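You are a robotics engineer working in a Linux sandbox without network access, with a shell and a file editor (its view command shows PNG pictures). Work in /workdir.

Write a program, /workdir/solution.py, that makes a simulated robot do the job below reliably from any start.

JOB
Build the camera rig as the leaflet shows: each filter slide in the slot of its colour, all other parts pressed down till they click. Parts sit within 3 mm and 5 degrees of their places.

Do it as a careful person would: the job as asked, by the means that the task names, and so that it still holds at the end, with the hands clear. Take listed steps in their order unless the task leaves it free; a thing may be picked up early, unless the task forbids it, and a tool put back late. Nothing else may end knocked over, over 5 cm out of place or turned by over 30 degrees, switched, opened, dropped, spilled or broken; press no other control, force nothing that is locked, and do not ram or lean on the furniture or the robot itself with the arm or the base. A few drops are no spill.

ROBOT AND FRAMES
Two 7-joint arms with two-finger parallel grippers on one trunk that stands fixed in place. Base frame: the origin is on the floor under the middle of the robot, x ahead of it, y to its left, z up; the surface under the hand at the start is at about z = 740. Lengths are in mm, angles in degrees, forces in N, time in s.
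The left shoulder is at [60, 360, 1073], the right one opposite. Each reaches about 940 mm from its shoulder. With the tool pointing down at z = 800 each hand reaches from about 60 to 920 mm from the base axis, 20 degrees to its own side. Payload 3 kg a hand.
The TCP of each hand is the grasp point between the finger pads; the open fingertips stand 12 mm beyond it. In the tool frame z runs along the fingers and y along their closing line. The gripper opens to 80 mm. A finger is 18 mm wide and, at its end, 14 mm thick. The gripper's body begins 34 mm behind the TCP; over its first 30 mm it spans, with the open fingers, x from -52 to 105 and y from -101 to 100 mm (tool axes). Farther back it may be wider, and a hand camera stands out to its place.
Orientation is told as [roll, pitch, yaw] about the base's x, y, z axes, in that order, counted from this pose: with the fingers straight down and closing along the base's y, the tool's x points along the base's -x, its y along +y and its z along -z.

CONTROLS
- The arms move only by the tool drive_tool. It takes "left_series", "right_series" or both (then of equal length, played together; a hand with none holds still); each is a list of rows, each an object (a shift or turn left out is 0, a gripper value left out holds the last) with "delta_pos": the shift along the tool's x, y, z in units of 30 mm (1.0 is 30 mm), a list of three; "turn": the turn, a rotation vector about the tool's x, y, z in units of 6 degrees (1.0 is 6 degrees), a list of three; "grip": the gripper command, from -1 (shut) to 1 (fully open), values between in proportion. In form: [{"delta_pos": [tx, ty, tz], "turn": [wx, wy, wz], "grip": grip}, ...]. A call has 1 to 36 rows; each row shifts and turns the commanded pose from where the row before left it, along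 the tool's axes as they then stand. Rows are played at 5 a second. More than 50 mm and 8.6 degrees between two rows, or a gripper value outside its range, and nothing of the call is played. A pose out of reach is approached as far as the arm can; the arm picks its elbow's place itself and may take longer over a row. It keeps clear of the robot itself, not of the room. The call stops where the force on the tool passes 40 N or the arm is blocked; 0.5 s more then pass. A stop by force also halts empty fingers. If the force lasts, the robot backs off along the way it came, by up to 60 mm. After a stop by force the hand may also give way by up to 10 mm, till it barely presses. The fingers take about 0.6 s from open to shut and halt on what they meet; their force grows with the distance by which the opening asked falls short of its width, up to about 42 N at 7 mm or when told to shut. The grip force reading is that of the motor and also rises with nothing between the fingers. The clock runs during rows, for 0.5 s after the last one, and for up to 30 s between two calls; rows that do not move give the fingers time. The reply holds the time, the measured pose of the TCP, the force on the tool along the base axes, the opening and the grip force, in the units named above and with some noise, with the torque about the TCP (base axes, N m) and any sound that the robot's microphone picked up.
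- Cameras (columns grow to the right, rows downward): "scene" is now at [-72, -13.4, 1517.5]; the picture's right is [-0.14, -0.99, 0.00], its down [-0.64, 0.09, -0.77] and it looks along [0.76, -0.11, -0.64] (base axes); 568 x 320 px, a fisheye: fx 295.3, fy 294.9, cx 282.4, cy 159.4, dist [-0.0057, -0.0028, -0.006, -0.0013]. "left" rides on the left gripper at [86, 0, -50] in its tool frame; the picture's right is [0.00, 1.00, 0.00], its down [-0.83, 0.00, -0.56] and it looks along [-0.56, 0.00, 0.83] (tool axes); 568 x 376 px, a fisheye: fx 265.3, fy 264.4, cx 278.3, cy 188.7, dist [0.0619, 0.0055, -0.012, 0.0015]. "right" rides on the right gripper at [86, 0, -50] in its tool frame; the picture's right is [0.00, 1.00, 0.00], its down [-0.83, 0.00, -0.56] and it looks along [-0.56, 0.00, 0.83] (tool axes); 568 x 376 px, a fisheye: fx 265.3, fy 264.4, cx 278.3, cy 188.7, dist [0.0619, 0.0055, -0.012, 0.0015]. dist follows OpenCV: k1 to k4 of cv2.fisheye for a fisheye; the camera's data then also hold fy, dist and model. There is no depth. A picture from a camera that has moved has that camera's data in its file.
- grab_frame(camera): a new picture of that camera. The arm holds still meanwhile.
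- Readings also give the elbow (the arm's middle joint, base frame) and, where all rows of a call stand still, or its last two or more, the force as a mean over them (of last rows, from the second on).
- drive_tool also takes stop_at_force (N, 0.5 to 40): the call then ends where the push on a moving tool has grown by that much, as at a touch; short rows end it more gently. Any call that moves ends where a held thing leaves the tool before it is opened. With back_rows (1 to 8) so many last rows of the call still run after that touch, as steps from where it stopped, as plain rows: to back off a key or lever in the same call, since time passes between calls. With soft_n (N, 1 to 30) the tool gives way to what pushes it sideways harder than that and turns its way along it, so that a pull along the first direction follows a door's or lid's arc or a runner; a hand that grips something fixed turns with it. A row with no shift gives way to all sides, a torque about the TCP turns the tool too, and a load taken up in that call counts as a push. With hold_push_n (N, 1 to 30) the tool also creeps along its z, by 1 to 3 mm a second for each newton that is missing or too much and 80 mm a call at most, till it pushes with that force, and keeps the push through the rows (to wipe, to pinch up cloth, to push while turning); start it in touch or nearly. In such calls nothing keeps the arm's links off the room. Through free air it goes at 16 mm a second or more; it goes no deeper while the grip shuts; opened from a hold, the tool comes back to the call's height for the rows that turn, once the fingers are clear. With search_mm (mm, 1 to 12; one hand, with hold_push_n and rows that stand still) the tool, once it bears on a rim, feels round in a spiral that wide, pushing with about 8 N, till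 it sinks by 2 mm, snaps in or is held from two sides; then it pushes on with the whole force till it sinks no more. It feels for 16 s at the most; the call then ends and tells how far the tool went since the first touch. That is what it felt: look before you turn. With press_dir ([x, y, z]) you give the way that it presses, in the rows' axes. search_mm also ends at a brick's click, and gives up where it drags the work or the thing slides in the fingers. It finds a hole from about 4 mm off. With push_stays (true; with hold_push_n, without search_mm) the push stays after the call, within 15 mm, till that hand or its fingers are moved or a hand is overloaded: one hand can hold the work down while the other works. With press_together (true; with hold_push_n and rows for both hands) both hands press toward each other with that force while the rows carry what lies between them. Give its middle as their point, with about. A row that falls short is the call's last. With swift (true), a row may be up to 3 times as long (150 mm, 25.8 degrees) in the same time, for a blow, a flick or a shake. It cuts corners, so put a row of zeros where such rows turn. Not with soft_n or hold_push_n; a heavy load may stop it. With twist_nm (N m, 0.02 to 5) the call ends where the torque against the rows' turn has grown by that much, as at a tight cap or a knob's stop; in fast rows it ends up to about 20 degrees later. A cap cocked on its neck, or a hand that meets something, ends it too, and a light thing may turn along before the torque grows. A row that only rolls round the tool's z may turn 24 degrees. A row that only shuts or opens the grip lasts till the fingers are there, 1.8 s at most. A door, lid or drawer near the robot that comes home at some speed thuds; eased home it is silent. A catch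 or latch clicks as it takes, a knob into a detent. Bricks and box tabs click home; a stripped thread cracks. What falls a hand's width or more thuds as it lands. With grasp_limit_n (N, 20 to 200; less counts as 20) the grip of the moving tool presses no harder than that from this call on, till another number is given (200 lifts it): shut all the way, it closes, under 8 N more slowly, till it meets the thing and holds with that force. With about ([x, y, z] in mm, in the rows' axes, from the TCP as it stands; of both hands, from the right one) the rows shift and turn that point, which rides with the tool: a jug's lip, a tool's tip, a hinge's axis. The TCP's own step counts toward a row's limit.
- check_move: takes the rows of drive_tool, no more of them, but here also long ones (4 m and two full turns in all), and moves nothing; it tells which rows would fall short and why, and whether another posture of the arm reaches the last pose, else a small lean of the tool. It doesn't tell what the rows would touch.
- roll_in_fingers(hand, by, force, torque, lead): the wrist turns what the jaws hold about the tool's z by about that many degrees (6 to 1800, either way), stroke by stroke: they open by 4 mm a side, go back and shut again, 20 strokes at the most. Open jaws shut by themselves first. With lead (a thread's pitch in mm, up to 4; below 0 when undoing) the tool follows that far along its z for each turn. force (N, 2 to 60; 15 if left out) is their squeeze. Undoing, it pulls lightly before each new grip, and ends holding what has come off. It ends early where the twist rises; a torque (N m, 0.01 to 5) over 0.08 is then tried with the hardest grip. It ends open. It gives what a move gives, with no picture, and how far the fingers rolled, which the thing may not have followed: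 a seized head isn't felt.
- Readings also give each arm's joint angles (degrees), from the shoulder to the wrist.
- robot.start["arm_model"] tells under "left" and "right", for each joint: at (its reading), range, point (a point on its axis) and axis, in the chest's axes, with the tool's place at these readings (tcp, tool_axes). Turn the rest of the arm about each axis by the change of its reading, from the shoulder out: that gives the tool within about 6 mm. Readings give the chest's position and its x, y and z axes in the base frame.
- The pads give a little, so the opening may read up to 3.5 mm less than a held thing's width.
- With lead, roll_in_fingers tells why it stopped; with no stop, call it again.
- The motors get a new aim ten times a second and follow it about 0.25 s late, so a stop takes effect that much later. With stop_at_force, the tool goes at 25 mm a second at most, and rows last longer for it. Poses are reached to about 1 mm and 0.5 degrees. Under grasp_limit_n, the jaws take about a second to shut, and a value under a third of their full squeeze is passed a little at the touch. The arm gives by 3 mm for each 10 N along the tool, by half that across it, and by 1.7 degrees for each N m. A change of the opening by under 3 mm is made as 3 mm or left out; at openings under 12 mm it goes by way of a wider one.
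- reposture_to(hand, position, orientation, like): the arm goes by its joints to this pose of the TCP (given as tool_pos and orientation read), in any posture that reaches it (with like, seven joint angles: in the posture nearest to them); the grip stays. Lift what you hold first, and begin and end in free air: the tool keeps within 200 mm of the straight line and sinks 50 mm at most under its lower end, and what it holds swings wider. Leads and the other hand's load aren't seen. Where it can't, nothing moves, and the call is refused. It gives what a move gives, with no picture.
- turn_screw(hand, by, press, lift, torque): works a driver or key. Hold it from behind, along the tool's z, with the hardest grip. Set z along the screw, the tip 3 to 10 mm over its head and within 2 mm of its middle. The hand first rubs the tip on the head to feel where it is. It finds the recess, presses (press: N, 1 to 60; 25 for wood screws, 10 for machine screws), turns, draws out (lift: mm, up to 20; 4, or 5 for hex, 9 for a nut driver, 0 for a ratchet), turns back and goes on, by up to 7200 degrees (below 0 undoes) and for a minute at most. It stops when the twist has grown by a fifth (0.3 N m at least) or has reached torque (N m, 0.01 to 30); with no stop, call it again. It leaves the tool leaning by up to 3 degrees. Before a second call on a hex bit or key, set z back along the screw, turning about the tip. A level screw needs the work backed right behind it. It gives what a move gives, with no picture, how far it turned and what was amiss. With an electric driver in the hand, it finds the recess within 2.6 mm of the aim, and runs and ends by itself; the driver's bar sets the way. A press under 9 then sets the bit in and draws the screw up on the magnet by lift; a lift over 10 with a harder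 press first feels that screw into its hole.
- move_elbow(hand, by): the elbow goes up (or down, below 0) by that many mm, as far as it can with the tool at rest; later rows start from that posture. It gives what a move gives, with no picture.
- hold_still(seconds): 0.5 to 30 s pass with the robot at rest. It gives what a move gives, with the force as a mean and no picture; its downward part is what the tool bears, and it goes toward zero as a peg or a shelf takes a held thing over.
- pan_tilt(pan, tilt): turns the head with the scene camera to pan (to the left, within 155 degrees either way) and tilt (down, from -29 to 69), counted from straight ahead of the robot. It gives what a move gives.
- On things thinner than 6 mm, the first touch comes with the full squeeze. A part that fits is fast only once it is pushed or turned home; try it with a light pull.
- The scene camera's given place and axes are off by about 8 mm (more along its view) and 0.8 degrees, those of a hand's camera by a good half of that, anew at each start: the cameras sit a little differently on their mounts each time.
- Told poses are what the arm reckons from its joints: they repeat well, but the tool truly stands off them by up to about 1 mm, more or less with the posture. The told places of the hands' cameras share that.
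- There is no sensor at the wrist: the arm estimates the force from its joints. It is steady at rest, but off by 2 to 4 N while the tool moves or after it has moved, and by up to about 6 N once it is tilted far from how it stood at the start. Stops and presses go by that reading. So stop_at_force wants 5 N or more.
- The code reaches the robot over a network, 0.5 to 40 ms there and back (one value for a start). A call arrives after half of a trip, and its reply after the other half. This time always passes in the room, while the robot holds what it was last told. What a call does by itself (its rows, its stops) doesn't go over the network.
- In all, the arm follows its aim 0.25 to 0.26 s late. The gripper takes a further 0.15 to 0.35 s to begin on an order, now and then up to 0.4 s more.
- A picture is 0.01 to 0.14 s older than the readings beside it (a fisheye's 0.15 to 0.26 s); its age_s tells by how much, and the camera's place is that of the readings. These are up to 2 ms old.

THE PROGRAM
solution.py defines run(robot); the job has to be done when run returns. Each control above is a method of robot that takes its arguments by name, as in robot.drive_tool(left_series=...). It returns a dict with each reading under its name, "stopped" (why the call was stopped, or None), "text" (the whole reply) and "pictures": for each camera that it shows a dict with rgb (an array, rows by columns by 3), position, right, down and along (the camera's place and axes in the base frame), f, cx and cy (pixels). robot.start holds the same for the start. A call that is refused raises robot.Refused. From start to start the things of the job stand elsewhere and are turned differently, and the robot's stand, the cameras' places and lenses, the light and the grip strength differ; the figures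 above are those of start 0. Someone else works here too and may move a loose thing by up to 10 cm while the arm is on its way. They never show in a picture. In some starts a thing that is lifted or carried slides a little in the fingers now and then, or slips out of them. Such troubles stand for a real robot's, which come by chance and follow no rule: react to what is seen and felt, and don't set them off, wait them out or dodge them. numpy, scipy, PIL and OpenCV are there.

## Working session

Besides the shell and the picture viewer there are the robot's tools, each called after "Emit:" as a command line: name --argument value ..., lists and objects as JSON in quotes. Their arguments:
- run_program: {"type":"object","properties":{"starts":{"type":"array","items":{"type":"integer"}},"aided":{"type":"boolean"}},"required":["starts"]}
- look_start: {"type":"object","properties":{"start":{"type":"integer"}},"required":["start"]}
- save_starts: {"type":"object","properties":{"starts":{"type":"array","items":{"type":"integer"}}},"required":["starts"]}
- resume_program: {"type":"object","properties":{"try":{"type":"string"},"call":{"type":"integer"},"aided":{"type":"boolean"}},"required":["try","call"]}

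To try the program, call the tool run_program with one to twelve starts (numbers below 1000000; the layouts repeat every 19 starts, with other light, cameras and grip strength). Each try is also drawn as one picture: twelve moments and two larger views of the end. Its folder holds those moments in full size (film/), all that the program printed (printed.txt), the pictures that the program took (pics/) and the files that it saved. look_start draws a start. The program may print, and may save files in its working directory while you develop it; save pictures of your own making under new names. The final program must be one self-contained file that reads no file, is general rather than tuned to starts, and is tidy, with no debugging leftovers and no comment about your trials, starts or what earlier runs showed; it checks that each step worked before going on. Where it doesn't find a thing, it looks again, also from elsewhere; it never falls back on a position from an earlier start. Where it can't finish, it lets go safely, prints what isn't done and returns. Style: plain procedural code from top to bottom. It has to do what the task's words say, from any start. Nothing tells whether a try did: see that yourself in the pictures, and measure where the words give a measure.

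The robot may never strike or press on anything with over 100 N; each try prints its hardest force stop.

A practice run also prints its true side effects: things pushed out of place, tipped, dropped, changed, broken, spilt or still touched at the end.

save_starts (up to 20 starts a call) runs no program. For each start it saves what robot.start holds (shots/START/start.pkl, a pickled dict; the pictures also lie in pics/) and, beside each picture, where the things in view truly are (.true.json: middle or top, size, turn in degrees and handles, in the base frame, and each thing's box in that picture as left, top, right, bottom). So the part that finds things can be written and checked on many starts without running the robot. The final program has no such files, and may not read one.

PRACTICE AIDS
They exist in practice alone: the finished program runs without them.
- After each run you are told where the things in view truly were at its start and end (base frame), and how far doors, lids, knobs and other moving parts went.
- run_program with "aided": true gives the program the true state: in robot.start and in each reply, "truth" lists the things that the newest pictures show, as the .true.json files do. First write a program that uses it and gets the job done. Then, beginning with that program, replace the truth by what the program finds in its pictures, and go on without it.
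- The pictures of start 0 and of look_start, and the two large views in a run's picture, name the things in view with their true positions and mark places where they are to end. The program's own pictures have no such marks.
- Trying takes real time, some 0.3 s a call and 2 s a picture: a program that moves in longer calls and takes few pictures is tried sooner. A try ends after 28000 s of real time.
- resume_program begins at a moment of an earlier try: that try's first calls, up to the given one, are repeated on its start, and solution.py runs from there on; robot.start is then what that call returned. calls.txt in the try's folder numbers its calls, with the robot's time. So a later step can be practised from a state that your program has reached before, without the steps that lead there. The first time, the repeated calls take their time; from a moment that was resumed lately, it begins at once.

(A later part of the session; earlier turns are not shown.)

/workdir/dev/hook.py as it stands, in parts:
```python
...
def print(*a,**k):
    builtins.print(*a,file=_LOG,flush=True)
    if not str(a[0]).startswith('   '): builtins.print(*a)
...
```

```bash
cd /workdir && for s in 21 22 23 24 25 27 28 29 31 32 33; do echo == $s; awk '/>> locate battery/{p=1} />> locate matte/{p=0} p' runs/017_start$s/log.txt | grep "route\|height\|snap\|did not" | cut -c1-150 | sed 's/drive_tool {} //' | head -16; done
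```

```text
== 21
   route battery 19 cost 9.5 left [ 0.  0. 14.] o63 c2.9 -> right [ 0.  0. 56.] o74 c0.8 tilt 0
   route battery 1 cost 6.5 left [ 1. -1. 14.] o63 c0.0 -> right [ 0.  0. 56.] o74 c0.8 tilt 0
   route battery 37 cost 8.5 left [ 0. 12. 14.] o58 c1.6 -> right [ 5.  0. 56.] o74 c0.8 tilt 0
   route battery 1 cost 7.4 left [-1. 11. 14.] o58 c0.0 -> right [ 0.  0. 56.] o74 c1.0 tilt 15
   route battery 1 cost 1.3 right [ 0.  0. 55.] o74 c0.0 -> right [ 0.  0. 55.] o74 c1.3 tilt 16
   height 4.936821803363728 [-2.6 -0.2 14.8]
   height 5.229714757250235 [-0.5 -1.6 13.4]
   height 5.341559028234883 [-3.3 -0.8 12.4]
   height 4.72089096346599 [-3.3 -1.  14.5]
   height 4.64928326681752 [-1.6  0.1 14.5]
   height 5.1472743046143705 [-2.6 -0.7 14.8]
   height 5.177393713838796 [-2.1 -1.6 13.3]
   height 4.917213907123141 [-2.7 -0.5 15.8]
   height 13.663244183424695 [-3.2 -1.6 12.7]
   height 5.723265929867466 [-1.8 -0.2 12.8]
the battery did not go home; trying again
== 22
   route battery 40 cost 8.3 left [ 0.  0. 14.] o63 c1.7 -> right [ 5.  0. 56.] o74 c1.0 tilt 0
   route battery 1 cost 6.6 left [ 1. -0. 14.] o63 c0.0 -> right [ 5.  0. 56.] o74 c1.0 tilt 0
   route battery 1 cost 1.3 right [ 5. -0. 56.] o74 c0.0 -> right [ 5. -0. 56.] o74 c1.3 tilt 1
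   height 5.150023490173908 [-2.7 -1.3 13.3]
   height 5.280297695526087 [-0.2 -1.4 13.4]
   height 13.749624740099762 [-4.1 -1.3 14.2]
   height 4.52465359861344 [-2.1 -0.4 12.3]
   #261 t345 right  pos [531.4 -39.4 832.1] F [ 0.7 -3.6  8.4] T [12. 11. 20.] w 51.8 g 40 | heard: snap
   height 1.6720597918421163 [ 0.8 -2.2  8.3]
== 23
   route battery 31 cost 9.3 left [ 0.  0. 14.] o63 c2.4 -> right [ 5.  0. 56.] o74 c1.2 tilt 0
   route battery 1 cost 6.9 left [ 0. -1. 14.] o63 c0.0 -> right [ 5.  0. 56.] o74 c1.2 tilt 0
   route battery 1 cost 1.3 right [ 5.  0. 57.] o74 c0.0 -> right [ 5.  0. 57.] o74 c1.3 tilt 0
   height 5.013709369468529 [-0.8 -1.8 13.2]
   height 4.234583999698884 [-1.7 -0.6 12.2]
   #337 t460 right  pos [ 720.4 -178.1  831.9] F [ 0.6 -2.2 11.2] T [-7. 39.  2.] w 52.0 g 40 | heard: snap stops so far: 1, the hardest
   height 0.3034352168467649 [ 0.3 -0.8 11.1]
== 24
   route battery 60 cost 8.4 left [ 0.  0. 14.] o63 c1.6 -> right [ 5.  0. 56.] o74 c1.2 tilt 0
   route battery 1 cost 6.8 left [-0. -0. 13.] o63 c0.0 -> right [ 5.  0. 56.] o74 c1.2 tilt 0
   route battery 1 cost 1.1 right [ 4.  0. 55.] o74 c0.0 -> right [ 4.  0. 55.] o74 c1.1 tilt 0
   height 5.628463792704451 [-1.3 -1.6 12.7]
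   height 5.32235255850037 [-1.  -1.7 13.1]
   height 5.279182426280727 [-2.6 -1.8 12.6]
   height 13.754387941352547 [ 0.  0. 13.]
   height 5.554538083302873 [ 0.3 -2.1 12.4]
   height 6.435513233423535 [-2.3 -1.5 12.4]
   height 6.946706047979774 [-0.5 -2.6 13. ]
   height 13.765157991925548 [-1.1  0.6 15.6]
   height 6.099251992664676 [-1.  -0.1 14.8]
   height 14.005303155857746 [-2.6 -2.5 14.1]
the battery did not go home; trying again
   route battery 1 cost 0.9 right [ 4. -0. 55.] o74 c0.0 -> right [ 4. -0. 55.] o74 c0.9 tilt 3
   height 5.222758711552501 [-0.1 -1.7 13.2]
== 25
   route battery 41 cost 5.9 left [-5.  0. 56.] o63 c2.9 -> left [-5.  0. 56.] o74 c3.0 tilt 45
   route battery 1 cost 3.4 left [-6.  0. 57.] o63 c0.0 -> left [-6.  0. 57.] o63 c3.4 tilt 45
   height 4.720406870419993 [-1.2  0.  15.2]
   height 4.941455169630103 [-1.5  1.7 14.8]
   height 5.36500268262364 [-2.2  0.7 12.2]
   height 4.504826307573239 [-2.5 -0.4 14.2]
   height 5.317567342042139 [-1.2  2.5 13.1]
   height 4.976328218645676 [-1.  -0.4 14.4]
   height 12.808301109584363 [-1.8  2.  13.5]
   height 4.845786736781179 [-1.5 -0.3 12.9]
   height 4.480106475136495 [-1.5  1.6 15.2]
   height 12.233380468893984 [-3.4  0.7 12.9]
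the battery did not go home; trying again
   route battery 1 cost 2.7 left [-7. -0. 57.] o63 c0.0 -> left [-7. -0. 57.] o63 c2.7 tilt 45
   height 4.861439151933496 [-1.  -0.6 13.4]
   height 4.402000547501984 [-0.6 -0.2 14. ]
== 27
   route battery 72 cost 6.6 left [-5.  0. 56.] o74 c2.9 -> left [-5.  0. 56.] o74 c3.7 tilt 60
   route battery 1 cost 3.5 left [-4. -0. 56.] o74 c0.0 -> left [-4. -0. 56.] o74 c3.5 tilt 60
   height 4.323196532563998 [-0.5  1.7 14. ]
   height 4.579265567422681 [-0.4  1.2 13.2]
   height 12.059296434147086 [-2.3  1.2 12.9]
   height 4.200298665429159 [-1.7  0.  14.8]
   height 12.200782472458627 [-4.   0.6 15.1]
   height 4.69567325663661 [-2.4  0.7 13.2]
   height 13.196291831470035 [-3.5  2.  15.2]
   height 4.530453980924904 [-2.   1.1 14.3]
   height 4.5294398170822205 [-1.3  1.5 13.5]
   height 12.64334128707435 [-3.9  0.3 15.2]
the battery did not go home; trying again
   route battery 1 cost 2.9 left [-4. -0. 56.] o74 c0.0 -> left [-4. -0. 56.] o74 c2.9 tilt 60
   height 4.094525917383635 [-0.6  0.5 14.9]
   height 4.984441584593242 [-0.2 -0.6 12.5]
== 28
   route battery 41 cost 9.2 left [ 0.  0. 14.] o63 c2.4 -> right [ 0.  0. 56.] o74 c1.1 tilt 0
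   route battery 1 cost 6.8 left [ 1. -0. 14.] o63 c0.0 -> right [ 5.  0. 56.] o74 c1.1 tilt 0
   route battery 1 cost 1.2 right [ 5. -0. 57.] o74 c0.0 -> right [ 5. -0. 57.] o74 c1.2 tilt 1
   #245 t357 right  pos [ 673.3 -120.3  831.7] F [-1.9  1.8  9.8] T [-11.  11.   2.] w 52.1 g 33 | heard: snap
   height -0.4955312411466366 [-0.8  1.3 10.9]
== 29
   route battery 76 cost 8.5 left [ 0.  0. 14.] o74 c1.7 -> right [ 5.  0. 56.] o74 c1.1 tilt 0
   route battery 79 cost 8.2 left [ 0.  0. 14.] o74 c1.4 -> right [ 5.  0. 56.] o74 c1.1 tilt 0
   route camera 6 cost 11.6 left [66.  0. 39.] o74 c3.7 -> right [-15.   0.  58.] o78 c1.8 tilt 15
   route camera 1 cost 7.7 left [67.  0. 39.] o74 c0.0 -> right [-15.   0.  58.] o78 c1.8 tilt 15
   route camera 1 cost 1.9 right [-14.   1.  57.] o78 c0.0 -> right [-14.   1.  57.] o78 c1.9 tilt 16
   #234 t352 right  pos [545.  -69.7 841.4] F [-1.   0.3 14.9] T [ 38. -14.   2.] w 55.9 g 31 | heard: snap
   height 0.5353017285192436 [-3.8 -1.8 19.4]
   route battery 77 cost 8.5 left [ 0.  0. 14.] o63 c1.7 -> right [ 5.  0. 56.] o74 c1.1 tilt 0
   route battery 1 cost 6.8 left [ 1. -0. 15.] o63 c0.0 -> right [ 0.  0. 56.] o74 c1.1 tilt 0
   route battery 1 cost 0.9 right [ 1.  1. 56.] o74 c0.0 -> right [ 1.  1. 56.] o74 c0.9 tilt 0
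   height 5.452315111021335 [-0.7 -3.  12.3]
   height 4.5247259971307585 [-2.1 -1.1 15.3]
   height 4.100658431301213 [-3.3 -0.6 15.8]
   height 13.642211157710676 [-2.8 -0.7 14.4]
   height 5.934856875174319 [-0.6 -1.7 13.9]
   height 5.382557343445683 [ 0.5 -0.6 12.1]
== 31
   route battery 26 cost 9.2 left [ 0.  0. 14.] o63 c2.7 -> right [ 0.  0. 56.] o74 c0.9 tilt 0
   route battery 26 cost 9.3 left [ 0.  0. 14.] o63 c2.8 -> right [ 0.  0. 56.] o74 c0.9 tilt 0
   route battery 26 cost 9.3 left [ 0.  0. 14.] o63 c2.7 -> right [ 0.  0. 56.] o74 c0.9 tilt 0
   route battery 26 cost 9.3 left [ 0.  0. 14.] o63 c2.8 -> right [ 0.  0. 56.] o74 c0.9 tilt 0
   route battery 26 cost 9.6 left [ 0.  0. 14.] o63 c3.1 -> right [-5.  0. 56.] o74 c0.9 tilt 0
   route battery 26 cost 10.6 left [ 0.  0. 14.] o63 c4.0 -> right [-5.  0. 56.] o74 c0.9 tilt 0
   route battery 26 cost 10.7 left [ 0.  0. 14.] o63 c4.2 -> right [ 0.  0. 56.] o74 c0.9 tilt 0
   route battery 25 cost 11.1 left [ 0.  0. 14.] o63 c4.6 -> right [-5.  0. 56.] o74 c0.9 tilt 0
   route battery 25 cost 11.3 left [ 0.  0. 14.] o63 c4.0 -> right [ 0.  0. 56.] o74 c0.9 tilt 0
   route battery 1 cost 7.7 left [-1.  0. 14.] o63 c0.0 -> right [ 5.  0. 56.] o74 c0.9 tilt 0
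   route battery 1 cost 0.8 right [ 4.  0. 56.] o74 c0.0 -> right [ 4.  0. 56.] o74 c0.8 tilt 0
   height 12.26306267876771 [-0.7 -4.5 14.3]
   height 4.54788651324418 [-1.8 -1.1 13.4]
   height 11.923940695428996 [-2.2 -1.5 12.6]
   height 11.8951055372371 [-1.6 -4.8 15. ]
   height 4.254542617290326 [-1.4 -3.2 12.4]
== 32
   route battery 41 cost 9.2 left [ 0.  0. 14.] o63 c1.7 -> right [ 5.  0. 56.] o74 c1.9 tilt 0
   route battery 45 cost 9.3 left [ 0.  0. 14.] o63 c1.7 -> right [ 0.  0. 56.] o74 c1.9 tilt 0
   route battery 1 cost 7.5 left [ 2.  1. 14.] o63 c0.0 -> right [ 5.  0. 56.] o74 c1.9 tilt 0
   route battery 1 cost 1.9 right [ 5.  0. 57.] o74 c0.0 -> right [ 5.  0. 57.] o74 c1.9 tilt 0
   #383 t562 right  pos [720.5  33.6 833. ] F [ 0.3 -0.1 10.7] T [-13.   0.   5.] w 51.8 g 36 | heard: snap
   height -0.8068246495126914 [ 1.6 -0.4 13.2]
== 33
   route battery 25 NONE
   route battery 1 NONE
   route battery 58 cost 8.2 right [ 0.  0. 14.] o74 c1.5 -> left [ 5.  0. 56.] o74 c1.1 tilt 0
   route battery 55 cost 9.0 right [ 0.  0. 14.] o63 c2.2 -> left [ 5.  0. 56.] o74 c1.2 tilt 0
   route battery 1 cost 6.9 right [ 1.  0. 15.] o63 c0.0 -> left [ 5.  0. 56.] o74 c1.2 tilt 0
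   route battery 1 cost 1.2 left [ 4. -1. 55.] o74 c0.0 -> left [ 4. -1. 55.] o74 c1.2 tilt 0
   height 4.359675126972434 [-2.8  1.7 13. ]
   height 4.222418613792797 [-1.5  2.7 13.8]
   height 12.060080925530656 [-4.1  2.3 13.7]
   height 4.168724806304908 [-0.9  0.  13.6]
   height 4.995186180126439 [-2.   0.7 13.3]
   height 4.028212987370011 [-2.6  1.6 12.3]
   height 4.17667059523626 [-1.1  0.7 15.1]
   height 12.141132277145516 [ 0.2  3.9 13. ]
   height 12.796511068445284 [-4.1  1.2 14.8]
   #377 t507 left  pos [697.9 145.3 832.1] F [ 0.3 -3.  10.8] T [17.  1. -6.] w 51.8 g 32 | heard: snap
```

```bash
cd /workdir && awk '/>> set_in battery/{p=1} p' runs/017_start27/log.txt | head -70 | cut -c1-170 | sed 's/drive_tool {} //'
```

```text
   #155 t235 >> set_in battery
   #166 track lr stand 0.41/0.42 d [0.3 0.5 0.6] [-0.   0.  -0.1] err [-0.  -1.1  0.6] tilt 0
   #166 track lr battery 0.57/0.56 d [ 0.  -0.  -0.1] [ 0. -0. -0.] err [-0.1 -0.1  0.3] tilt 0
   calib stand err [-0.  -1.2  0.6] tilt 0 battery err [-0.1 -0.   0.1] tilt 0 [ 0.  -0.2 -0.2  0.   0.   0. ] [ 0.1  0.  -0.1 -0.  -0.  -0. ]
   #169 track lr stand 0.38/0.39 d [0.2 0.  0.2] [-0.   0.1  0.3] err [ 0.1 -1.2  0.8] tilt 0
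   #169 track lr battery 0.55/0.55 d [-0.1  0.   0.4] [-0.4  0.1  0.1] err [ 0.  -0.4  0.9] tilt 0
   calib stand err [ 0.1 -1.2  0.8] tilt 0 battery err [ 0.1 -0.4  0.8] tilt 0 [ 0.2 -0.  -0.1 -0.   0.   0. ] [ 0.1  0.   0.1 -0.   0.  -0. ]
   #171 t257 left  pos [633.5  95.5 847.8] F [ 1.6 -0.3 -3.5] T [ -2. -12. -42.] w 51.9 g 30 | 
   #172 t258 left  pos [633.5  95.3 846.1] F [ 1.7 -0.2 -3.9] T [ -9. -13. -44.] w 51.9 g 30 | 
   #173 t260 left  pos [633.1  96.6 843.9] F [ 1.7 -0.2 -4.2] T [-12. -16. -47.] w 51.9 g 30 | 
   #174 t261 left  pos [633.7  95.8 842.2] F [ 2.5 -0.5 -3.3] T [-13. -17. -51.] w 51.9 g 30 | 
   #175 t262 left  pos [633.6  95.7 840.8] F [ 1.8  0.2 -0.8] T [-16. -12. -51.] w 51.9 g 30 | 
   #176 t263 left  pos [633.7  95.8 839.7] F [1.2 0.4 1.3] T [-15. -10. -52.] w 51.9 g 31 | 
   #177 t264 left  pos [633.7  95.7 837.3] F [1.  0.2 1.4] T [-12. -14. -47.] w 51.9 g 30 | 
   #178 t265 left  pos [633.8  95.8 836.6] F [0.4 0.1 3.8] T [-15. -10. -44.] w 51.9 g 30 | 
   #179 t266 left  pos [633.8  95.9 835.9] F [ 0.2 -0.7  7.2] T [-17.  -7. -49.] w 51.9 g 30 | 
   #180 t267 left  pos [633.4  95.8 835.2] F [ 1.1  1.4 10.5] T [-14.  -5. -50.] w 51.9 g 30 | 
   height 4.323196532563998 [-0.5  1.7 14. ]
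   #181 t268 left  pos [633.5  95.7 835.2] F [ 2.6  0.8 -4.9] T [-16. -14. -51.] w 51.9 g 30 | 
   #184 track lr stand 0.39/0.39 d [-0.2  0.1 -0.3] [-0.1  0.  -0.1] err [-0.1 -1.2  0.5] tilt 0
   #184 track lr battery 0.52/0.52 d [-0.1 -0.  -0. ] [0.2 0.1 0. ] err [-0.1  0.2 -0.2] tilt 1
   calib stand err [-0.1 -1.2  0.6] tilt 0 battery err [ 0.   0.1 -0.3] tilt 1 [ 0.1 -0.  -0.  -0.   0.   0. ] [ 0.1 -0.   0.1 -0.   0.  -0. ]
   #186 t273 left  pos [633.1  95.7 848.2] F [ 0.2  1.1 -3. ] T [  3. -14. -40.] w 51.9 g 30 | 
   #187 t274 left  pos [633.2  95.5 845.6] F [ 0.4  1.1 -2.7] T [ 11. -12. -38.] w 51.9 g 30 | 
   #188 t275 left  pos [633.2  95.5 844.1] F [ 0.7  1.4 -2.6] T [  9. -11. -38.] w 51.9 g 30 | 
   #189 t276 left  pos [633.4  96.  842.5] F [ 0.7  2.  -1.1] T [  8. -14. -37.] w 51.9 g 30 | 
   #190 t277 left  pos [633.7  96.2 840.9] F [0.7 2.1 0. ] T [  8. -16. -32.] w 51.9 g 30 | 
   #191 t278 left  pos [633.6  96.4 839.7] F [0.3 1.9 2.1] T [  3. -12. -36.] w 51.9 g 30 | 
   #192 t279 left  pos [633.5  96.4 837.2] F [0.6 1.6 1. ] T [  4.  -7. -31.] w 51.9 g 31 | 
   #193 t281 left  pos [633.5  96.3 836.3] F [-0.5  2.1  4.9] T [  0.  -3. -30.] w 51.9 g 30 | 
   #194 t282 left  pos [633.4  96.4 835.7] F [-1.6  2.4  7.8] T [  1.  -1. -28.] w 51.9 g 30 | 
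   #195 t283 left  pos [633.5  96.6 835.1] F [-0.2  2.3 10.2] T [ -1.  -6. -30.] w 51.9 g 30 | 
   height 4.579265567422681 [-0.4  1.2 13.2]
   #196 t284 left  pos [633.5  96.6 835.1] F [ 0.5  1.7 -0.9] T [ -3. -16. -33.] w 51.9 g 30 | 
   #199 track lr stand 0.39/0.39 d [ 0.1 -0.1  0.1] [-0.   0.   0.1] err [-0.1 -1.3  0.6] tilt 0
   #199 track lr battery 0.53/0.53 d [-0.1  0.1  0.1] [-0.1 -0.1  0.1] err [-0.2 -0.   0.3] tilt 0
   calib stand err [-0.1 -1.3  0.6] tilt 0 battery err [-0.1 -0.1  0.3] tilt 0 [ 0.1 -0.  -0.  -0.   0.   0. ] [ 0.1 -0.   0.1 -0.   0.  -0. ]
   #201 t288 left  pos [633.8  94.8 847.7] F [ 0.   0.5 -3.2] T [ -4.  -4. -34.] w 51.9 g 30 | 
   #202 t290 left  pos [633.6  94.3 845.1] F [ 0.6  0.6 -3.5] T [ -5.  -2. -39.] w 51.9 g 30 | 
   #203 t291 left  pos [633.8  94.7 843.9] F [ 0.6  1.1 -2.7] T [  2.  -1. -37.] w 51.9 g 30 | 
   #204 t292 left  pos [634.2  95.6 842.8] F [0.8 2.3 1.4] T [ -2. -17. -34.] w 51.9 g 29 | 
   #205 t293 left  pos [634.3  95.7 842.7] F [-1.4  3.   4.5] T [  1. -15. -32.] w 51.9 g 30 | 
   #206 t294 left  pos [634.1  95.8 842.6] F [-2.3  1.7  9.7] T [  5. -19. -30.] w 51.9 g 30 | 
   height 12.059296434147086 [-2.3  1.2 12.9]
   #207 t295 left  pos [634.2  96.1 841.9] F [ 0.2  1.4 -2.9] T [  7.  -6. -39.] w 51.9 g 30 | 
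   #210 track lr stand 0.39/0.40 d [0.1 0.1 0.1] [0. 0. 0.] err [ 0.1 -1.2  0.7] tilt 0
   #210 track lr battery 0.54/0.55 d [-0.   0.   0.1] [-0.2 -0.1 -0. ] err [ 0.2 -0.3  0.3] tilt 0
   calib stand err [ 0.1 -1.2  0.8] tilt 0 battery err [ 0.3 -0.4  0.3] tilt 0 [ 0.1 -0.   0.  -0.   0.   0. ] [ 0.  -0.   0.1 -0.  -0.  -0. ]
   #212 t299 left  pos [633.9  96.5 847.3] F [-0.2  0.2 -3.8] T [ -6.   0. -27.] w 51.9 g 30 | 
   #213 t300 left  pos [633.7  97.6 846.1] F [-0.7  0.6 -4. ] T [-12.  -6. -26.] w 51.9 g 30 | 
   #214 t302 left  pos [633.7  97.1 843.8] F [ 0.2  1.  -3.8] T [-11.   1. -33.] w 51.9 g 30 | 
   #215 t303 left  pos [633.8  96.5 841.8] F [ 0.1 -0.3 -2.2] T [-17.   6. -33.] w 51.9 g 30 | 
   #216 t304 left  pos [633.5  96.6 841. ] F [ 0.5 -1.  -0.6] T [-24.   3. -32.] w 51.9 g 30 | 
   #217 t305 left  pos [633.6  96.5 839.7] F [-0.3  0.3  1.9] T [-16.   3. -34.] w 51.9 g 30 | 
   #218 t306 left  pos [633.7  96.6 837.1] F [0.4 0.8 0.8] T [-19.   1. -39.] w 51.9 g 30 | 
   #219 t307 left  pos [633.6  96.3 836.3] F [ 0.3 -0.5  5. ] T [-22.   3. -43.] w 51.9 g 30 | 
   #220 t308 left  pos [633.8  96.2 835.6] F [-3.1  1.6  7.9] T [-22.  20. -48.] w 51.9 g 29 | 
   #221 t309 left  pos [633.7  96.4 834.8] F [-1.9  0.2 11. ] T [-25.   8. -40.] w 51.9 g 30 | 
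   height 4.200298665429159 [-1.7  0.  14.8]
   #222 t311 left  pos [633.7  96.1 834.9] F [ 1.3  0.9 -4.9] T [-18.  -5. -47.] w 51.9 g 29 | 
   #225 track lr stand 0.39/0.39 d [ 0.1 -0.1  0.1] [0.  0.  0.1] err [ 0.1 -1.3  0.8] tilt 0
   #225 track lr battery 0.54/0.54 d [-0.1  0.1  0. ] [-0.2  0.1  0.1] err [-0.  -0.2  0.6] tilt 0
   calib stand err [ 0.1 -1.3  0.8] tilt 0 battery err [ 0.1 -0.2  0.6] tilt 0 [ 0.1 -0.  -0.  -0.   0.   0. ] [ 0.1  0.   0.1 -0.   0.  -0. ]
   #227 t315 left  pos [635.1  95.3 847. ] F [ 0.2  0.5 -3.4] T [-14.   3. -36.] w 51.9 g 29 | 
   #228 t316 left  pos [635.2  95.2 845.5] F [ 0.   0.2 -3.2] T [ -5.   2. -32.] w 51.9 g 30 | 
   #229 t317 left  pos [635.2  95.  843.3] F [-0.6  0.3 -2.3] T [ -6.   2. -34.] w 51.9 g 30 | 
   #230 t318 left  pos [635.   95.2 843.1] F [-1.1  0.5  1.5] T [-15.  -2. -35.] w 51.9 g 30 | 
   #231 t319 left  pos [634.8  95.3 843. ] F [-2.8  0.9  6.6] T [-17.  -8. -35.] w 51.9 g 30 | 
   #232 t320 left  pos [634.7  95.4 842.9] F [-3.8  1.1 11.7] T [-14.  -6. -33.] w 51.9 g 31 | 
   height 12.200782472458627 [-4.   0.6 15.1]
```

```bash
cd /workdir && cat > dev/presses.py <<'E'
import sys,re,glob
for f in sys.argv[1:]:
    part=None; tr=[]
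    for l in open(f+'/log.txt'):
        m=re.search(r'>> set_in (.*)',l)
        if m: part=m.group(1); tr=[]
        if 'calib' in l: tr=[]
        m=re.search(r'pos \[\s*(\S+)\s+(\S+)\s+(\S+?)\s*\] F \[\s*(\S+)\s+(\S+)\s+(\S+?)\s*\]',l)
        if m: tr.append((float(m.group(3)),float(m.group(6)),'snap' in l))
        m=re.match(r'   height (\S+)',l)
        if m and part!='battery':
            h=float(m.group(1)); z0=tr[-1][0]-h
            print(f[-7:],part[:7].ljust(7),' '.join('%.1f/%.0f%s'%(z-z0,F-tr[0][1],'*'*s) for z,F,s in tr[-13:]))
E
python3 dev/presses.py runs/017_start* | sort -k2,2 -s
```

```text
start21 blue sl 42.9/-1 37.7/-1 32.4/-0 27.6/0 23.0/-0 18.1/1 13.0/0 8.0/0 6.2/1 4.0/0 2.3/1 0.9/2 0.9/6
start23 blue sl 37.8/-1 32.9/-0 27.5/-0 22.7/-1 18.0/-0 12.9/-0 7.8/1 6.0/2 3.8/1 1.8/2 -0.1/2 -0.3/6 -0.4/8
start24 blue sl 48.3/-1 42.9/-0 38.3/-0 33.1/-0 28.6/-1 23.1/-1 18.4/-1 13.6/-0 8.2/-1 3.1/-1 1.3/-0 0.7/2 0.5/6
start32 blue sl 44.8/-1 39.2/-1 34.8/2 29.8/2 24.4/-1 20.2/2 15.2/1 10.0/0 5.3/1 3.2/2 1.4/2 0.4/5 0.4/9
start21 camera  9.7/0 7.9/-0 5.4/-0 3.5/-1 2.1/2 1.7/6 1.6/10 1.6/14 1.5/18 1.4/22 0.1/22*
start22 camera  9.2/0 7.5/0 5.4/-0 3.9/-0 2.7/4 2.4/8 2.4/12 2.3/14 2.3/18 2.3/22 2.2/25 1.2/26*
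start23 camera  9.4/0 7.5/0 5.0/0 2.8/1 2.3/4 2.0/8 1.9/12 1.8/16 1.8/20 0.8/23*
start24 camera  9.0/0 7.1/0 5.6/0 5.2/5 5.2/10 2.7/9 2.6/14 2.5/18 2.5/23 2.5/26 1.4/29*
start25 camera  7.1/1 4.7/2 2.8/-1 2.3/2 2.1/5 2.0/9 2.0/12 1.9/15 1.9/17 1.8/21 1.8/24 1.8/26 0.7/32*
start27 camera  8.7/0 7.2/-0 5.6/0 3.1/0 2.7/3 2.6/8 2.5/12 2.5/16 2.5/18 2.4/22 2.3/26 1.5/26*
start28 camera  9.0/0 7.3/1 5.4/3 3.9/4 3.8/9 3.7/13 2.2/12 2.2/15 2.1/19 2.0/22 1.1/23*
start29 camera  8.8/0 7.2/-3 5.7/-2 3.1/-1 2.4/2 2.1/5 2.0/10 2.0/13 1.9/17 0.5/19*
start31 camera  9.5/0 7.1/-1 5.3/1 4.2/4 2.2/2 2.1/7 2.1/11 2.0/16 1.9/20 1.4/24 1.0/27*
start32 camera  8.2/0 6.6/-0 4.8/1 3.1/0 2.8/5 2.8/10 2.7/13 2.9/16 2.8/20 1.7/23*
start33 camera  9.6/0 7.7/0 5.4/0 3.3/0 2.8/3 2.6/8 2.6/12 2.5/16 2.4/19 2.3/23 1.3/25*
start23 handle  8.8/0 6.4/-0 4.8/-0 3.3/-0 3.1/4 2.8/7 2.6/10 2.5/14 2.1/17 1.4/23*
start24 handle  8.5/0 6.6/1 4.8/1 4.5/3 3.2/4 3.0/8 2.8/12 2.4/16 2.2/18 1.6/21*
start32 handle  8.1/0 6.7/3 4.6/2 4.4/6 3.8/8 3.6/10 3.3/14 3.3/18 3.0/22 3.0/23 2.7/27*
start21 matte b 9.7/0 6.9/-1 5.6/-0 3.1/0 2.6/3 0.2/4 0.2/7 0.2/12 0.1/17 0.0/20 -1.0/22*
start22 matte b 8.6/0 7.2/0 5.0/2 2.8/1 0.8/-0 0.6/3 0.6/7 0.6/10 0.5/13 0.4/17 0.3/20 -0.5/22*
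start23 matte b 9.0/0 6.8/0 5.6/0 3.3/1 1.3/1 0.5/4 0.5/8 0.4/11 0.3/15 0.2/16 -0.0/20 -0.7/22*
start24 matte b 9.2/0 6.6/1 5.1/1 3.6/3 1.6/1 1.5/7 1.4/11 1.3/16 1.2/21 1.1/23 0.2/28*
start25 matte b 9.6/0 7.1/1 5.6/-0 3.1/-1 2.8/2 0.7/4 0.7/9 0.6/11 0.6/14 0.4/18 -0.5/19*
start27 matte b 9.5/0 7.6/0 4.8/-0 3.4/-1 1.2/-1 0.8/3 0.7/6 0.7/9 0.6/11 0.5/14 0.2/17 -0.1/20 -0.7/23*
start28 matte b 9.1/0 6.9/-0 5.2/-0 3.1/1 1.3/1 0.8/4 0.7/8 0.6/12 0.5/16 0.4/20 -0.3/21*
start29 matte b 8.8/0 6.9/1 4.9/1 2.9/1 2.4/4 0.4/6 0.3/12 0.2/17 0.1/22 -1.0/24*
start31 matte b 9.1/0 7.6/0 5.1/-0 3.6/-2 0.9/-2 0.6/1 0.5/6 0.4/10 0.1/12 0.0/17 -0.7/20*
start32 matte b 9.3/0 7.3/2 5.3/1 3.3/1 1.5/1 1.0/5 0.9/8 0.8/11 0.8/15 0.8/17 0.7/20 -0.3/21*
start33 matte b 9.0/0 7.6/0 4.9/2 3.7/1 0.9/-0 0.5/4 0.4/7 0.2/12 0.1/16 -0.8/19*
start23 monitor 7.8/0 5.4/0 3.9/0 2.9/3 1.8/5 1.7/8 1.6/11 1.6/12 1.4/15 1.2/18 0.7/20*
start24 monitor 7.9/0 6.6/-0 4.2/1 2.3/0 2.2/5 2.1/8 2.1/11 2.0/14 2.0/18 1.0/20*
start32 monitor 7.6/0 5.4/-0 3.7/2 2.6/2 2.5/5 2.4/8 2.4/11 2.3/14 2.3/17 2.2/20 1.2/21*
start21 orange  48.2/-0 43.8/-1 38.3/0 33.3/1 28.4/0 23.5/-0 18.4/1 13.1/2 8.0/0 3.1/-0 1.4/1 1.4/4 1.4/8
start23 orange  48.3/2 43.8/1 38.1/1 33.3/2 28.6/3 23.0/-0 18.1/2 13.0/2 8.6/2 3.2/3 1.3/3 -0.2/4 -0.3/7
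start24 orange  48.9/0 43.9/1 38.5/1 33.6/0 28.2/1 23.4/1 18.6/1 13.3/0 8.3/0 3.3/2 1.7/2 0.4/4 0.3/9
start32 orange  47.6/1 42.6/0 37.8/1 32.8/0 27.6/-1 23.1/1 17.7/1 12.7/1 8.4/1 3.3/2 0.4/0 -0.0/3 -0.2/8
```

```bash
cd /workdir && awk '/>> locate battery/{p=1} p' runs/017_start31/log.txt | head -64 | cut -c1-260 | sed 's/drive_tool {} //'; head -14 runs/017_start31/log.txt | cut -c1-200
```

```text
   #133 t200 >> locate battery
   #140 MOVED leaflet [843.0, 5.0, 873.0] -90.0 0 -> [866.0, 21.0, 873.0] -95.0 0
   #144 find battery True 1 places [834.  295.  758.2] err [0.  0.  0.2] tilt 90
   route battery 26 cost 9.2 left [ 0.  0. 14.] o63 c2.7 -> right [ 0.  0. 56.] o74 c0.9 tilt 0
   #144 t214 >> pick_up battery
   #146 t218 left reposture_to {}  pos [827.6 281.2 873.5] F [ 0.  -0.3 -0.3] T [ 3. -8.  6.] w 73.7 g 0 | stops so far: 1, the hardest at 40 N stopped (left hand): the force on the tool passed its limit at 40 N (the readings are from after the stop)
the left arm was stopped on its way; trying again
   #146 t218 >> locate battery
   #151 MOVED leaflet [866.0, 21.0, 873.0] -95.0 0 -> [879.0, 22.0, 873.0] -98.0 0
   #155 find battery True 1 places [834.5 295.1 757.8] err [ 0.5  0.1 -0.2] tilt 90
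   route battery 26 cost 9.3 left [ 0.  0. 14.] o63 c2.8 -> right [ 0.  0. 56.] o74 c0.9 tilt 0
   #155 t228 >> pick_up battery
   #156 t231 left reposture_to {}  pos [824.9 281.9 868.4] F [ 0.  -0.4  0.4] T [14. -5.  2.] w 73.7 g 0 | stops so far: 2, the hardest at 40 N stopped (left hand): the force on the tool passed its limit at 40 N (the readings are from after the stop)
the left arm was stopped on its way; trying again
   #156 t231 >> locate battery
   #161 MOVED leaflet [879.0, 22.0, 873.0] -98.0 0 -> [882.0, 21.0, 873.0] -99.0 0
   #165 find battery True 1 places [834.1 294.8 758. ] err [ 0.1 -0.2  0. ] tilt 90
   route battery 26 cost 9.3 left [ 0.  0. 14.] o63 c2.7 -> right [ 0.  0. 56.] o74 c0.9 tilt 0
   #165 t242 >> pick_up battery
   #167 t245 left reposture_to {}  pos [827.5 276.9 866.6] F [-0.1 -0.6  1. ] T [-1. -2.  1.] w 73.7 g 0 | stops so far: 3, the hardest at 40 N stopped (left hand): the force on the tool passed its limit at 40 N (the readings are from after the stop)
the left arm was stopped on its way; trying again
   #167 t245 >> locate battery
   #172 MOVED leaflet [882.0, 21.0, 873.0] -99.0 0 -> [887.0, 20.0, 873.0] -100.0 0
   #176 find battery True 1 places [834.2 294.9 757.9] err [ 0.2 -0.1 -0.1] tilt 90
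   route battery 26 cost 9.3 left [ 0.  0. 14.] o63 c2.8 -> right [ 0.  0. 56.] o74 c0.9 tilt 0
   #176 t256 >> pick_up battery
   #178 t259 left grip pos [826.  274.5 848.3] F [-1.3 -0.6  1.2] T [  4. -19.   2.] w 62.8 g 0 | stops so far: 3, the hardest at 40 N
   #180 track l battery 0.80/0.81 d [0.4 0.5 0.2] [ 0.   0.  -0.3] err [0.6 0.4 0.1] tilt 90
   #181 t261 left  pos [827.6 275.8 832.4] F [-0.2 -0.7  0.6] T [ 1. -4.  2.] w 62.8 g 0 | stops so far: 4, the hardest at 40 N stopped in row 3 (left hand): the force on the tool passed its limit at 40 N (the readings are from after the stop)
   #182 MOVED leaflet [889.0, 20.0, 873.0] -101.0 0 -> [896.0, 17.0, 873.0] -102.0 0
   #182 track l battery 0.81/0.82 d [-0.   0.7  0.1] [-0.   0.   0.1] err [0.6 1.1 0.2] tilt 90
   #183 t263 left drive_tool {'stop_at_force': 10}  pos [827.7 276.1 822.6] F [-1.2 -0.7 -0.3] T [  5. -20.   0.] w 62.8 g 0 | stops so far: 4, the hardest at 40 N stopped in row 4 (left hand): the force on the tool changed by as much as was asked
   #184 t264 left drive_tool {'stop_at_force': 10}  pos [827.  275.3 813.5] F [ 0.5 -0.4 -1.7] T [-1.  3.  5.] w 62.8 g 0 | stops so far: 4, the hardest at 40 N stopped in row 4 (left hand): the force on the tool changed by as much as was asked
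   #185 t265 left grip pos [827.  275.2 813.9] F [-0.4 -1.2 -0.2] T [10. -3.  1.] w 62.8 g 0 | stops so far: 4, the hardest at 40 N
the left hand missed the battery; trying again
   #187 t268 >> locate battery
   #191 t274 left grip pos [820.8 311.8 908.1] F [-0.2  0.5  0.4] T [-10.  -3.   1.] w 79.6 g 0 | stops so far: 4, the hardest at 40 N
   #193 MOVED leaflet [896.0, 17.0, 873.0] -102.0 0 -> [900.0, 15.0, 873.0] -103.0 0
   #197 find battery True 1 places [834.1 294.9 757.9] err [ 0.1 -0.1 -0.1] tilt 90
   route battery 26 cost 9.6 left [ 0.  0. 14.] o63 c3.1 -> right [-5.  0. 56.] o74 c0.9 tilt 0
   #197 t280 >> pick_up battery
   #201 t286 left grip pos [816.6 254.  844.7] F [ 0.7 -1.3 -1.2] T [25.  2.  5.] w 62.8 g 0 | stops so far: 4, the hardest at 40 N
   #203 track l battery 0.81/0.79 d [0.8 1.1 0. ] [-0.   0.  -0.2] err [ 0.9  1.  -0.1] tilt 90
   #205 MOVED leaflet [900.0, 15.0, 873.0] -103.0 0 -> [904.0, 15.0, 873.0] -104.0 0
   #205 track l battery 0.90/0.94 d [0.2 0.  0.7] [-0.2  0.1 -0.1] err [1.1 1.  0.6] tilt 90
   #206 t290 left drive_tool {'stop_at_force': 10}  pos [823.3 266.9 794.6] F [-1.   0.   0.4] T [  6. -20.  -1.] w 62.8 g 0 | stops so far: 4, the hardest at 40 N stopped in row 3 (left hand): the force on the tool changed by as much as was asked
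   #207 t291 left drive_tool {'stop_at_force': 10}  pos [823.4 267.8 792.6] F [ 1.4 -0.9 -1. ] T [17. 10.  7.] w 62.8 g 0 | stops so far: 4, the hardest at 40 N stopped in row 3 (left hand): the force on the tool changed by as much as was asked
   #208 t292 left grip pos [823.1 268.2 793.6] F [-3.1  0.4  0.5] T [  9. -34. -11.] w 62.8 g 0 | stops so far: 4, the hardest at 40 N
the left hand missed the battery; trying again
   #210 t295 >> locate battery
   #214 t302 left grip pos [821.2 312.1 908.5] F [-0.3 -0.4  0.2] T [-6. -4.  4.] w 79.6 g 0 | stops so far: 4, the hardest at 40 N
   #220 find battery True 1 places [834.2 295.1 758.3] err [0.2 0.1 0.3] tilt 90
   route battery 26 cost 10.6 left [ 0.  0. 14.] o63 c4.0 -> right [-5.  0. 56.] o74 c0.9 tilt 0
   #220 t308 >> pick_up battery
   #225 t317 left grip pos [808.4 234.8 835.8] F [ 1.4 -2.1 -1.2] T [35.  0. 23.] w 62.8 g 0 | stops so far: 4, the hardest at 40 N
   #227 track l battery 0.86/0.90 d [-0.6 -0.2  0.7] [ 0.  -0.  -0.2] err [-0.4 -0.1  1. ] tilt 90
   #229 track l battery 0.75/0.76 d [ 0.  -0.  -0.1] [ 0. -0.  0.] err [-0.4 -0.1  0.9] tilt 90
   #230 t320 left drive_tool {'stop_at_force': 10}  pos [817.9 258.3 792.1] F [ 2.  -1.8 -1.1] T [32.  9. 21.] w 62.8 g 0 | stops so far: 4, the hardest at 40 N stopped in row 2 (left hand): the force on the tool changed by as much as was asked
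   #231 t322 left drive_tool {'stop_at_force': 10}  pos [817.7 259.2 790. ] F [ 2.2 -1.4 -1.4] T [25. 13. 20.] w 62.8 g 0 | stops so far: 4, the hardest at 40 N stopped in row 3 (left hand): the force on the tool changed by as much as was asked
   #232 t323 left grip pos [817.4 258.9 790.2] F [-1.  -0.9  0. ] T [18. -3. -5.] w 62.8 g 0 | stops so far: 4, the hardest at 40 N
the left hand missed the battery; trying again
   #234 t326 >> locate battery
   #236 t329 left grip pos [819.6 311.  908.4] F [-0.5  0.3  0.3] T [-8. -8.  1.] w 79.6 g 0 | stops so far: 4, the hardest at 40 N
   #242 find battery True 1 places [834.  295.1 758. ] err [ 0.   0.1 -0. ] tilt 90
   #32 find stand True 24 places [533.6 -82.5 758.2] err [ 4.6  2.5 -5.8] tilt 0
   #32 find leaflet True 24 places [301.2 567.7 783. ] err [-541.8  562.7  -90. ] tilt 0
   calib stand err [-0.7 -0.7  0.7] tilt 0 [ 1.3 -0.9 -8.4  0.1 -0.2  0.2] [ 4.8 -3.7 -3.1 -0.1 -0.3 -0.1]
   #59 find blue slide True 24 places [ 549.  -392.2  792.9] err [-1.  -0.2 -1.1] tilt 0
   #59 find orange slide True 24 places [ 558.4 -439.6  793.3] err [-1.6 -0.6 -0.7] tilt 0
   #59 find camera True 23 places [603.4 155.2 768.3] err [-0.6  0.2  0.3] tilt 90
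   #59 find matte box True 19 places [ 573.4 -293.7  784.1] err [-0.6 -0.7  0.1] tilt 0
   #59 find monitor True 17 places [ 690.8 -434.   749.7] err [-1.2 -1.  -1.3] tilt 94
   #59 find handle True 15 places [461.2 256.7 757.2] err [-0.8 -0.3  1.2] tilt 90
   #59 find battery True 13 places [832.5 295.1 758.9] err [-1.5  0.1  0.9] tilt 90
   #59 t75 >> locate camera
   #69 find camera True 1 places [604.2 155.2 768.3] err [0.2 0.2 0.3] tilt 90
   route camera 12 cost 10.7 left [67.  3. 39.] o74 c3.1 -> right [-15.   0.  58.] o78 c1.6 tilt 15
   #69 t119 >> pick_up camera
```

```bash
cd /workdir && for s in 19 21 22 23 24 25 27 28 29 31 32 33; do echo == $s; awk '/>> /{exit} 1' runs/017_start$s/log.txt | grep -v "True.*err \[ *-\?[01]\.[0-9]\? \+-\?[01]\.[0-9]\? \+-\?[01]\.[0-9]\? *\]" | cut -c1-170; done; ls runs/017_start31/pics | head -50 | tr '\n' ' '; ls runs/017_start31/pics | wc -l
```

```text
== 19
   #31 find stand True 24 places [557.7  -1.8 764.2] err [ 3.7 -3.8  0.2] tilt 0
   #31 find leaflet True 22 places [889.9 -72.7 784.2] err [-72.1 -33.7 -88.8] tilt 0
   #51 POSTURE [  0.3   3.2  35.8 132.2  -3.4  35.2   2.6] [ -8.2   3.6  44.2 132.2  -4.2  35.3   3. ]
   calib stand err [ 0.3 -0.1  1.1] tilt 0 [ 0.1 -1.8  5.4  0.1  0.4 -0.4] [ 3.3  2.1 -2.3  0.1  0.1 -0.6]
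== 21
   #32 find stand True 24 places [539.6 -78.  767.3] err [-5.4  6.   3.3] tilt 0
   #32 find leaflet True 24 places [ 845.2 -171.   789.4] err [-81.8 -22.  -83.6] tilt 0
   calib stand err [0.3 0.  1.1] tilt 0 [ 0.9  5.9 -8.1  0.   0.6  0.1] [-2.6  1.8  3.6 -0.3 -0.4  0.7]
   #59 find orange slide True 20 places [ 574.6 -433.3  792.3] err [-0.4 -3.3 -1.7] tilt 0
== 22
   #32 find stand True 24 places [606.7  28.2 762. ] err [ 0.7  1.2 -2. ] tilt 0
   #32 find leaflet True 24 places [844.9 -48.2 777. ] err [-72.1 -23.2 -96. ] tilt 0
   #33 POSTURE [  7.    2.7  26.3 113.1  -4.4  67.6  -3.2] [ 22.5   2.5  10.5 113.1  -3.5  67.5  -4. ]
   calib stand err [-0.2  0.8  0. ] tilt 0 [ 1.6  3.2  3.6  0.1 -0.   0. ] [ 1.   2.1 -5.7  0.1 -0.1 -0.3]
   #59 find blue slide True 22 places [ 567.6 -381.5  791.9] err [-0.4 -0.5 -2.1] tilt 0
== 23
   #32 find stand True 24 places [ 618.5 -199.8  762.8] err [ 2.5 -3.8 -1.2] tilt 0
   #32 find leaflet True 22 places [840.1 -21.  787.2] err [-78.9 -28.  -85.8] tilt 0
   calib stand err [-0.1  1.  -0.8] tilt 0 [ 1.7 -2.5 -1.1  0.1 -0.2  0.4] [ 0.7  4.1  4.  -0.1  0.3 -0. ]
   #59 find blue slide True 22 places [ 612.3 -500.4  790.7] err [ 0.3  0.6 -3.3] tilt 0
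   #59 find monitor True 8 places [ 883.1 -313.1  749. ] err [ 1.1  0.9 -2. ] tilt 94
== 24
   #32 find stand True 24 places [541.5 -59.  767.7] err [-3.5 -2.   3.7] tilt 0
   #32 find leaflet True 24 places [848.6 -94.1 784.7] err [-81.4 -25.1 -88.3] tilt 0
   calib stand err [-0.7  0.2  2.1] tilt 0 [ 1.6 -2.3 -4.2  0.2  0.2 -0.2] [-8.3  2.9  5.1  0.1 -0.3  0.3]
   #59 find battery True 7 places [588.3 142.8 760. ] err [0.3 0.8 2. ] tilt 90
== 25
   #32 find leaflet True 22 places [847.1  35.5 780.7] err [-66.9 -32.5 -92.3] tilt 0
   calib stand err [ 0.1 -0.9  1.8] tilt 0 [-2.6  0.1 -4.6  0.2  0.1  0.1] [ 1.5  0.9  5.  -0.   0.2  0.4]
   #59 find orange slide True 17 places [ 676.1 -364.8  793. ] err [ 1.1 -4.8 -1. ] tilt 0
== 27
   #32 find stand True 24 places [637.6  -9.7 759.8] err [ 5.6 -0.7 -4.2] tilt 0
   #32 find leaflet True 24 places [ 840.3 -119.7  779.6] err [-83.7 -19.7 -93.4] tilt 0
   #33 POSTURE [  5.6   3.   26.3 112.7  -4.4  67.7  -3.3] [ 20.3   2.6  11.2 113.   -3.5  67.3  -4. ]
   #46 POSTURE [-16.7  -3.6  19.8 119.4   6.   64.3 -58. ] [-28.   -3.9  30.8 119.4   7.   64.4 -58.6]
   calib stand err [-0.1 -0.9 -0.2] tilt 0 [-1.2 -0.3 -5.8  0.3 -0.1 -0.2] [-2.7  4.6 -0.2 -0.6 -0.4 -0.4]
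== 28
   #32 find stand True 24 places [626.5 -22.9 755.5] err [ 2.5  0.1 -8.5] tilt 0
   #32 find leaflet True 21 places [893.2 -29.9 786.5] err [-80.8 -29.9 -86.5] tilt 0
   #33 POSTURE [  5.5   2.   26.2 114.3  -4.   67.   -3. ] [ 21.3   1.8  10.2 114.4  -3.3  66.8  -3.5]
   #46 POSTURE [-19.7  -4.4  22.4 121.4   5.8  63.5 -57.7] [-29.8  -4.9  32.1 121.5   6.8  63.6 -58.5]
   calib stand err [ 0.4 -0.3  0.3] tilt 0 [-0.4  3.2 -8.8 -0.2 -0.2  0.3] [-0.7  3.4  2.7 -0.5  0.4 -0.2]
== 29
   #31 find stand True 24 places [520.9 -59.2 764.1] err [-2.1  1.8  0.1] tilt 0
   #31 find leaflet True 24 places [ 746.4 -235.4  778.3] err [-73.6 -20.4 -94.7] tilt 0
   calib stand err [-0.3  0.3  1. ] tilt 0 [-1.1  0.1  7.7 -0.2 -0.4 -0.5] [-2.2 -0.5 -3.8 -0.1 -0.2  0.1]
== 31
   #32 find stand True 24 places [533.6 -82.5 758.2] err [ 4.6  2.5 -5.8] tilt 0
   #32 find leaflet True 24 places [301.2 567.7 783. ] err [-541.8  562.7  -90. ] tilt 0
   calib stand err [-0.7 -0.7  0.7] tilt 0 [ 1.3 -0.9 -8.4  0.1 -0.2  0.2] [ 4.8 -3.7 -3.1 -0.1 -0.3 -0.1]
== 32
   #32 find stand True 24 places [663.8 -47.  766.6] err [-3.2  2.   2.6] tilt 0
   #32 find leaflet True 22 places [948.6  25.7 788.7] err [-75.4 -24.3 -84.3] tilt 0
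   #33 POSTURE [  4.9   2.8  25.8 112.4  -4.5  68.   -3.2] [ 18.7   2.6  11.6 112.4  -3.7  67.8  -3.7]
   #46 POSTURE [-18.7  -3.6  20.  118.7   6.4  64.9 -57.9] [-29.4  -3.8  30.5 118.4   7.   65.2 -58.5]
   calib stand err [-0.3  0.3  0.6] tilt 0 [  1.2  -1.6 -10.8  -0.    0.4   0.1] [-2.8 -2.   6.   0.   0.1 -0.6]
== 33
   #32 find stand True 24 places [599.7 124.7 765.6] err [ 5.7 -3.3  1.6] tilt 0
   #32 find leaflet True 24 places [869.8 -48.9 783.6] err [-72.2 -23.9 -89.4] tilt 0
   #53 POSTURE [  8.8  -1.7  14.8 137.3   0.7  34.3  -0.4] [ 23.6  -1.7   0.  137.3   0.   34.3   0. ]
   calib stand err [ 0.  -0.5  1.1] tilt 0 [-5.2 -2.9 -3.1 -0.1 -0.  -0.3] [ 1.9  2.7  8.2 -0.   0.2  0.4]
000_left.json 000_left.png 000_right.json 000_right.png 000_scene.json 000_scene.png 006_left.json 006_left.png 010_left.json 010_left.png 014_left.json 014_left.png 019_left.json 019_left.png 025_right.json 025_right.png 030_right.json 030_right.png 033_right.json 033_right.png 038_right.json 038_right.png 044_right.json 044_right.png 049_right.json 049_right.png 054_right.json 054_right.png 061_left.json 061_left.png 066_left.json 066_left.png 071_left.json 071_left.png 077_left.json 077_left.png 083_left.json 083_left.png 088_left.json 088_left.png 090_left.json 090_left.png 096_left.json 096_left.png 103_left.json 103_left.png 110_right.json 110_right.png 112_right.json 112_right.png 216
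```

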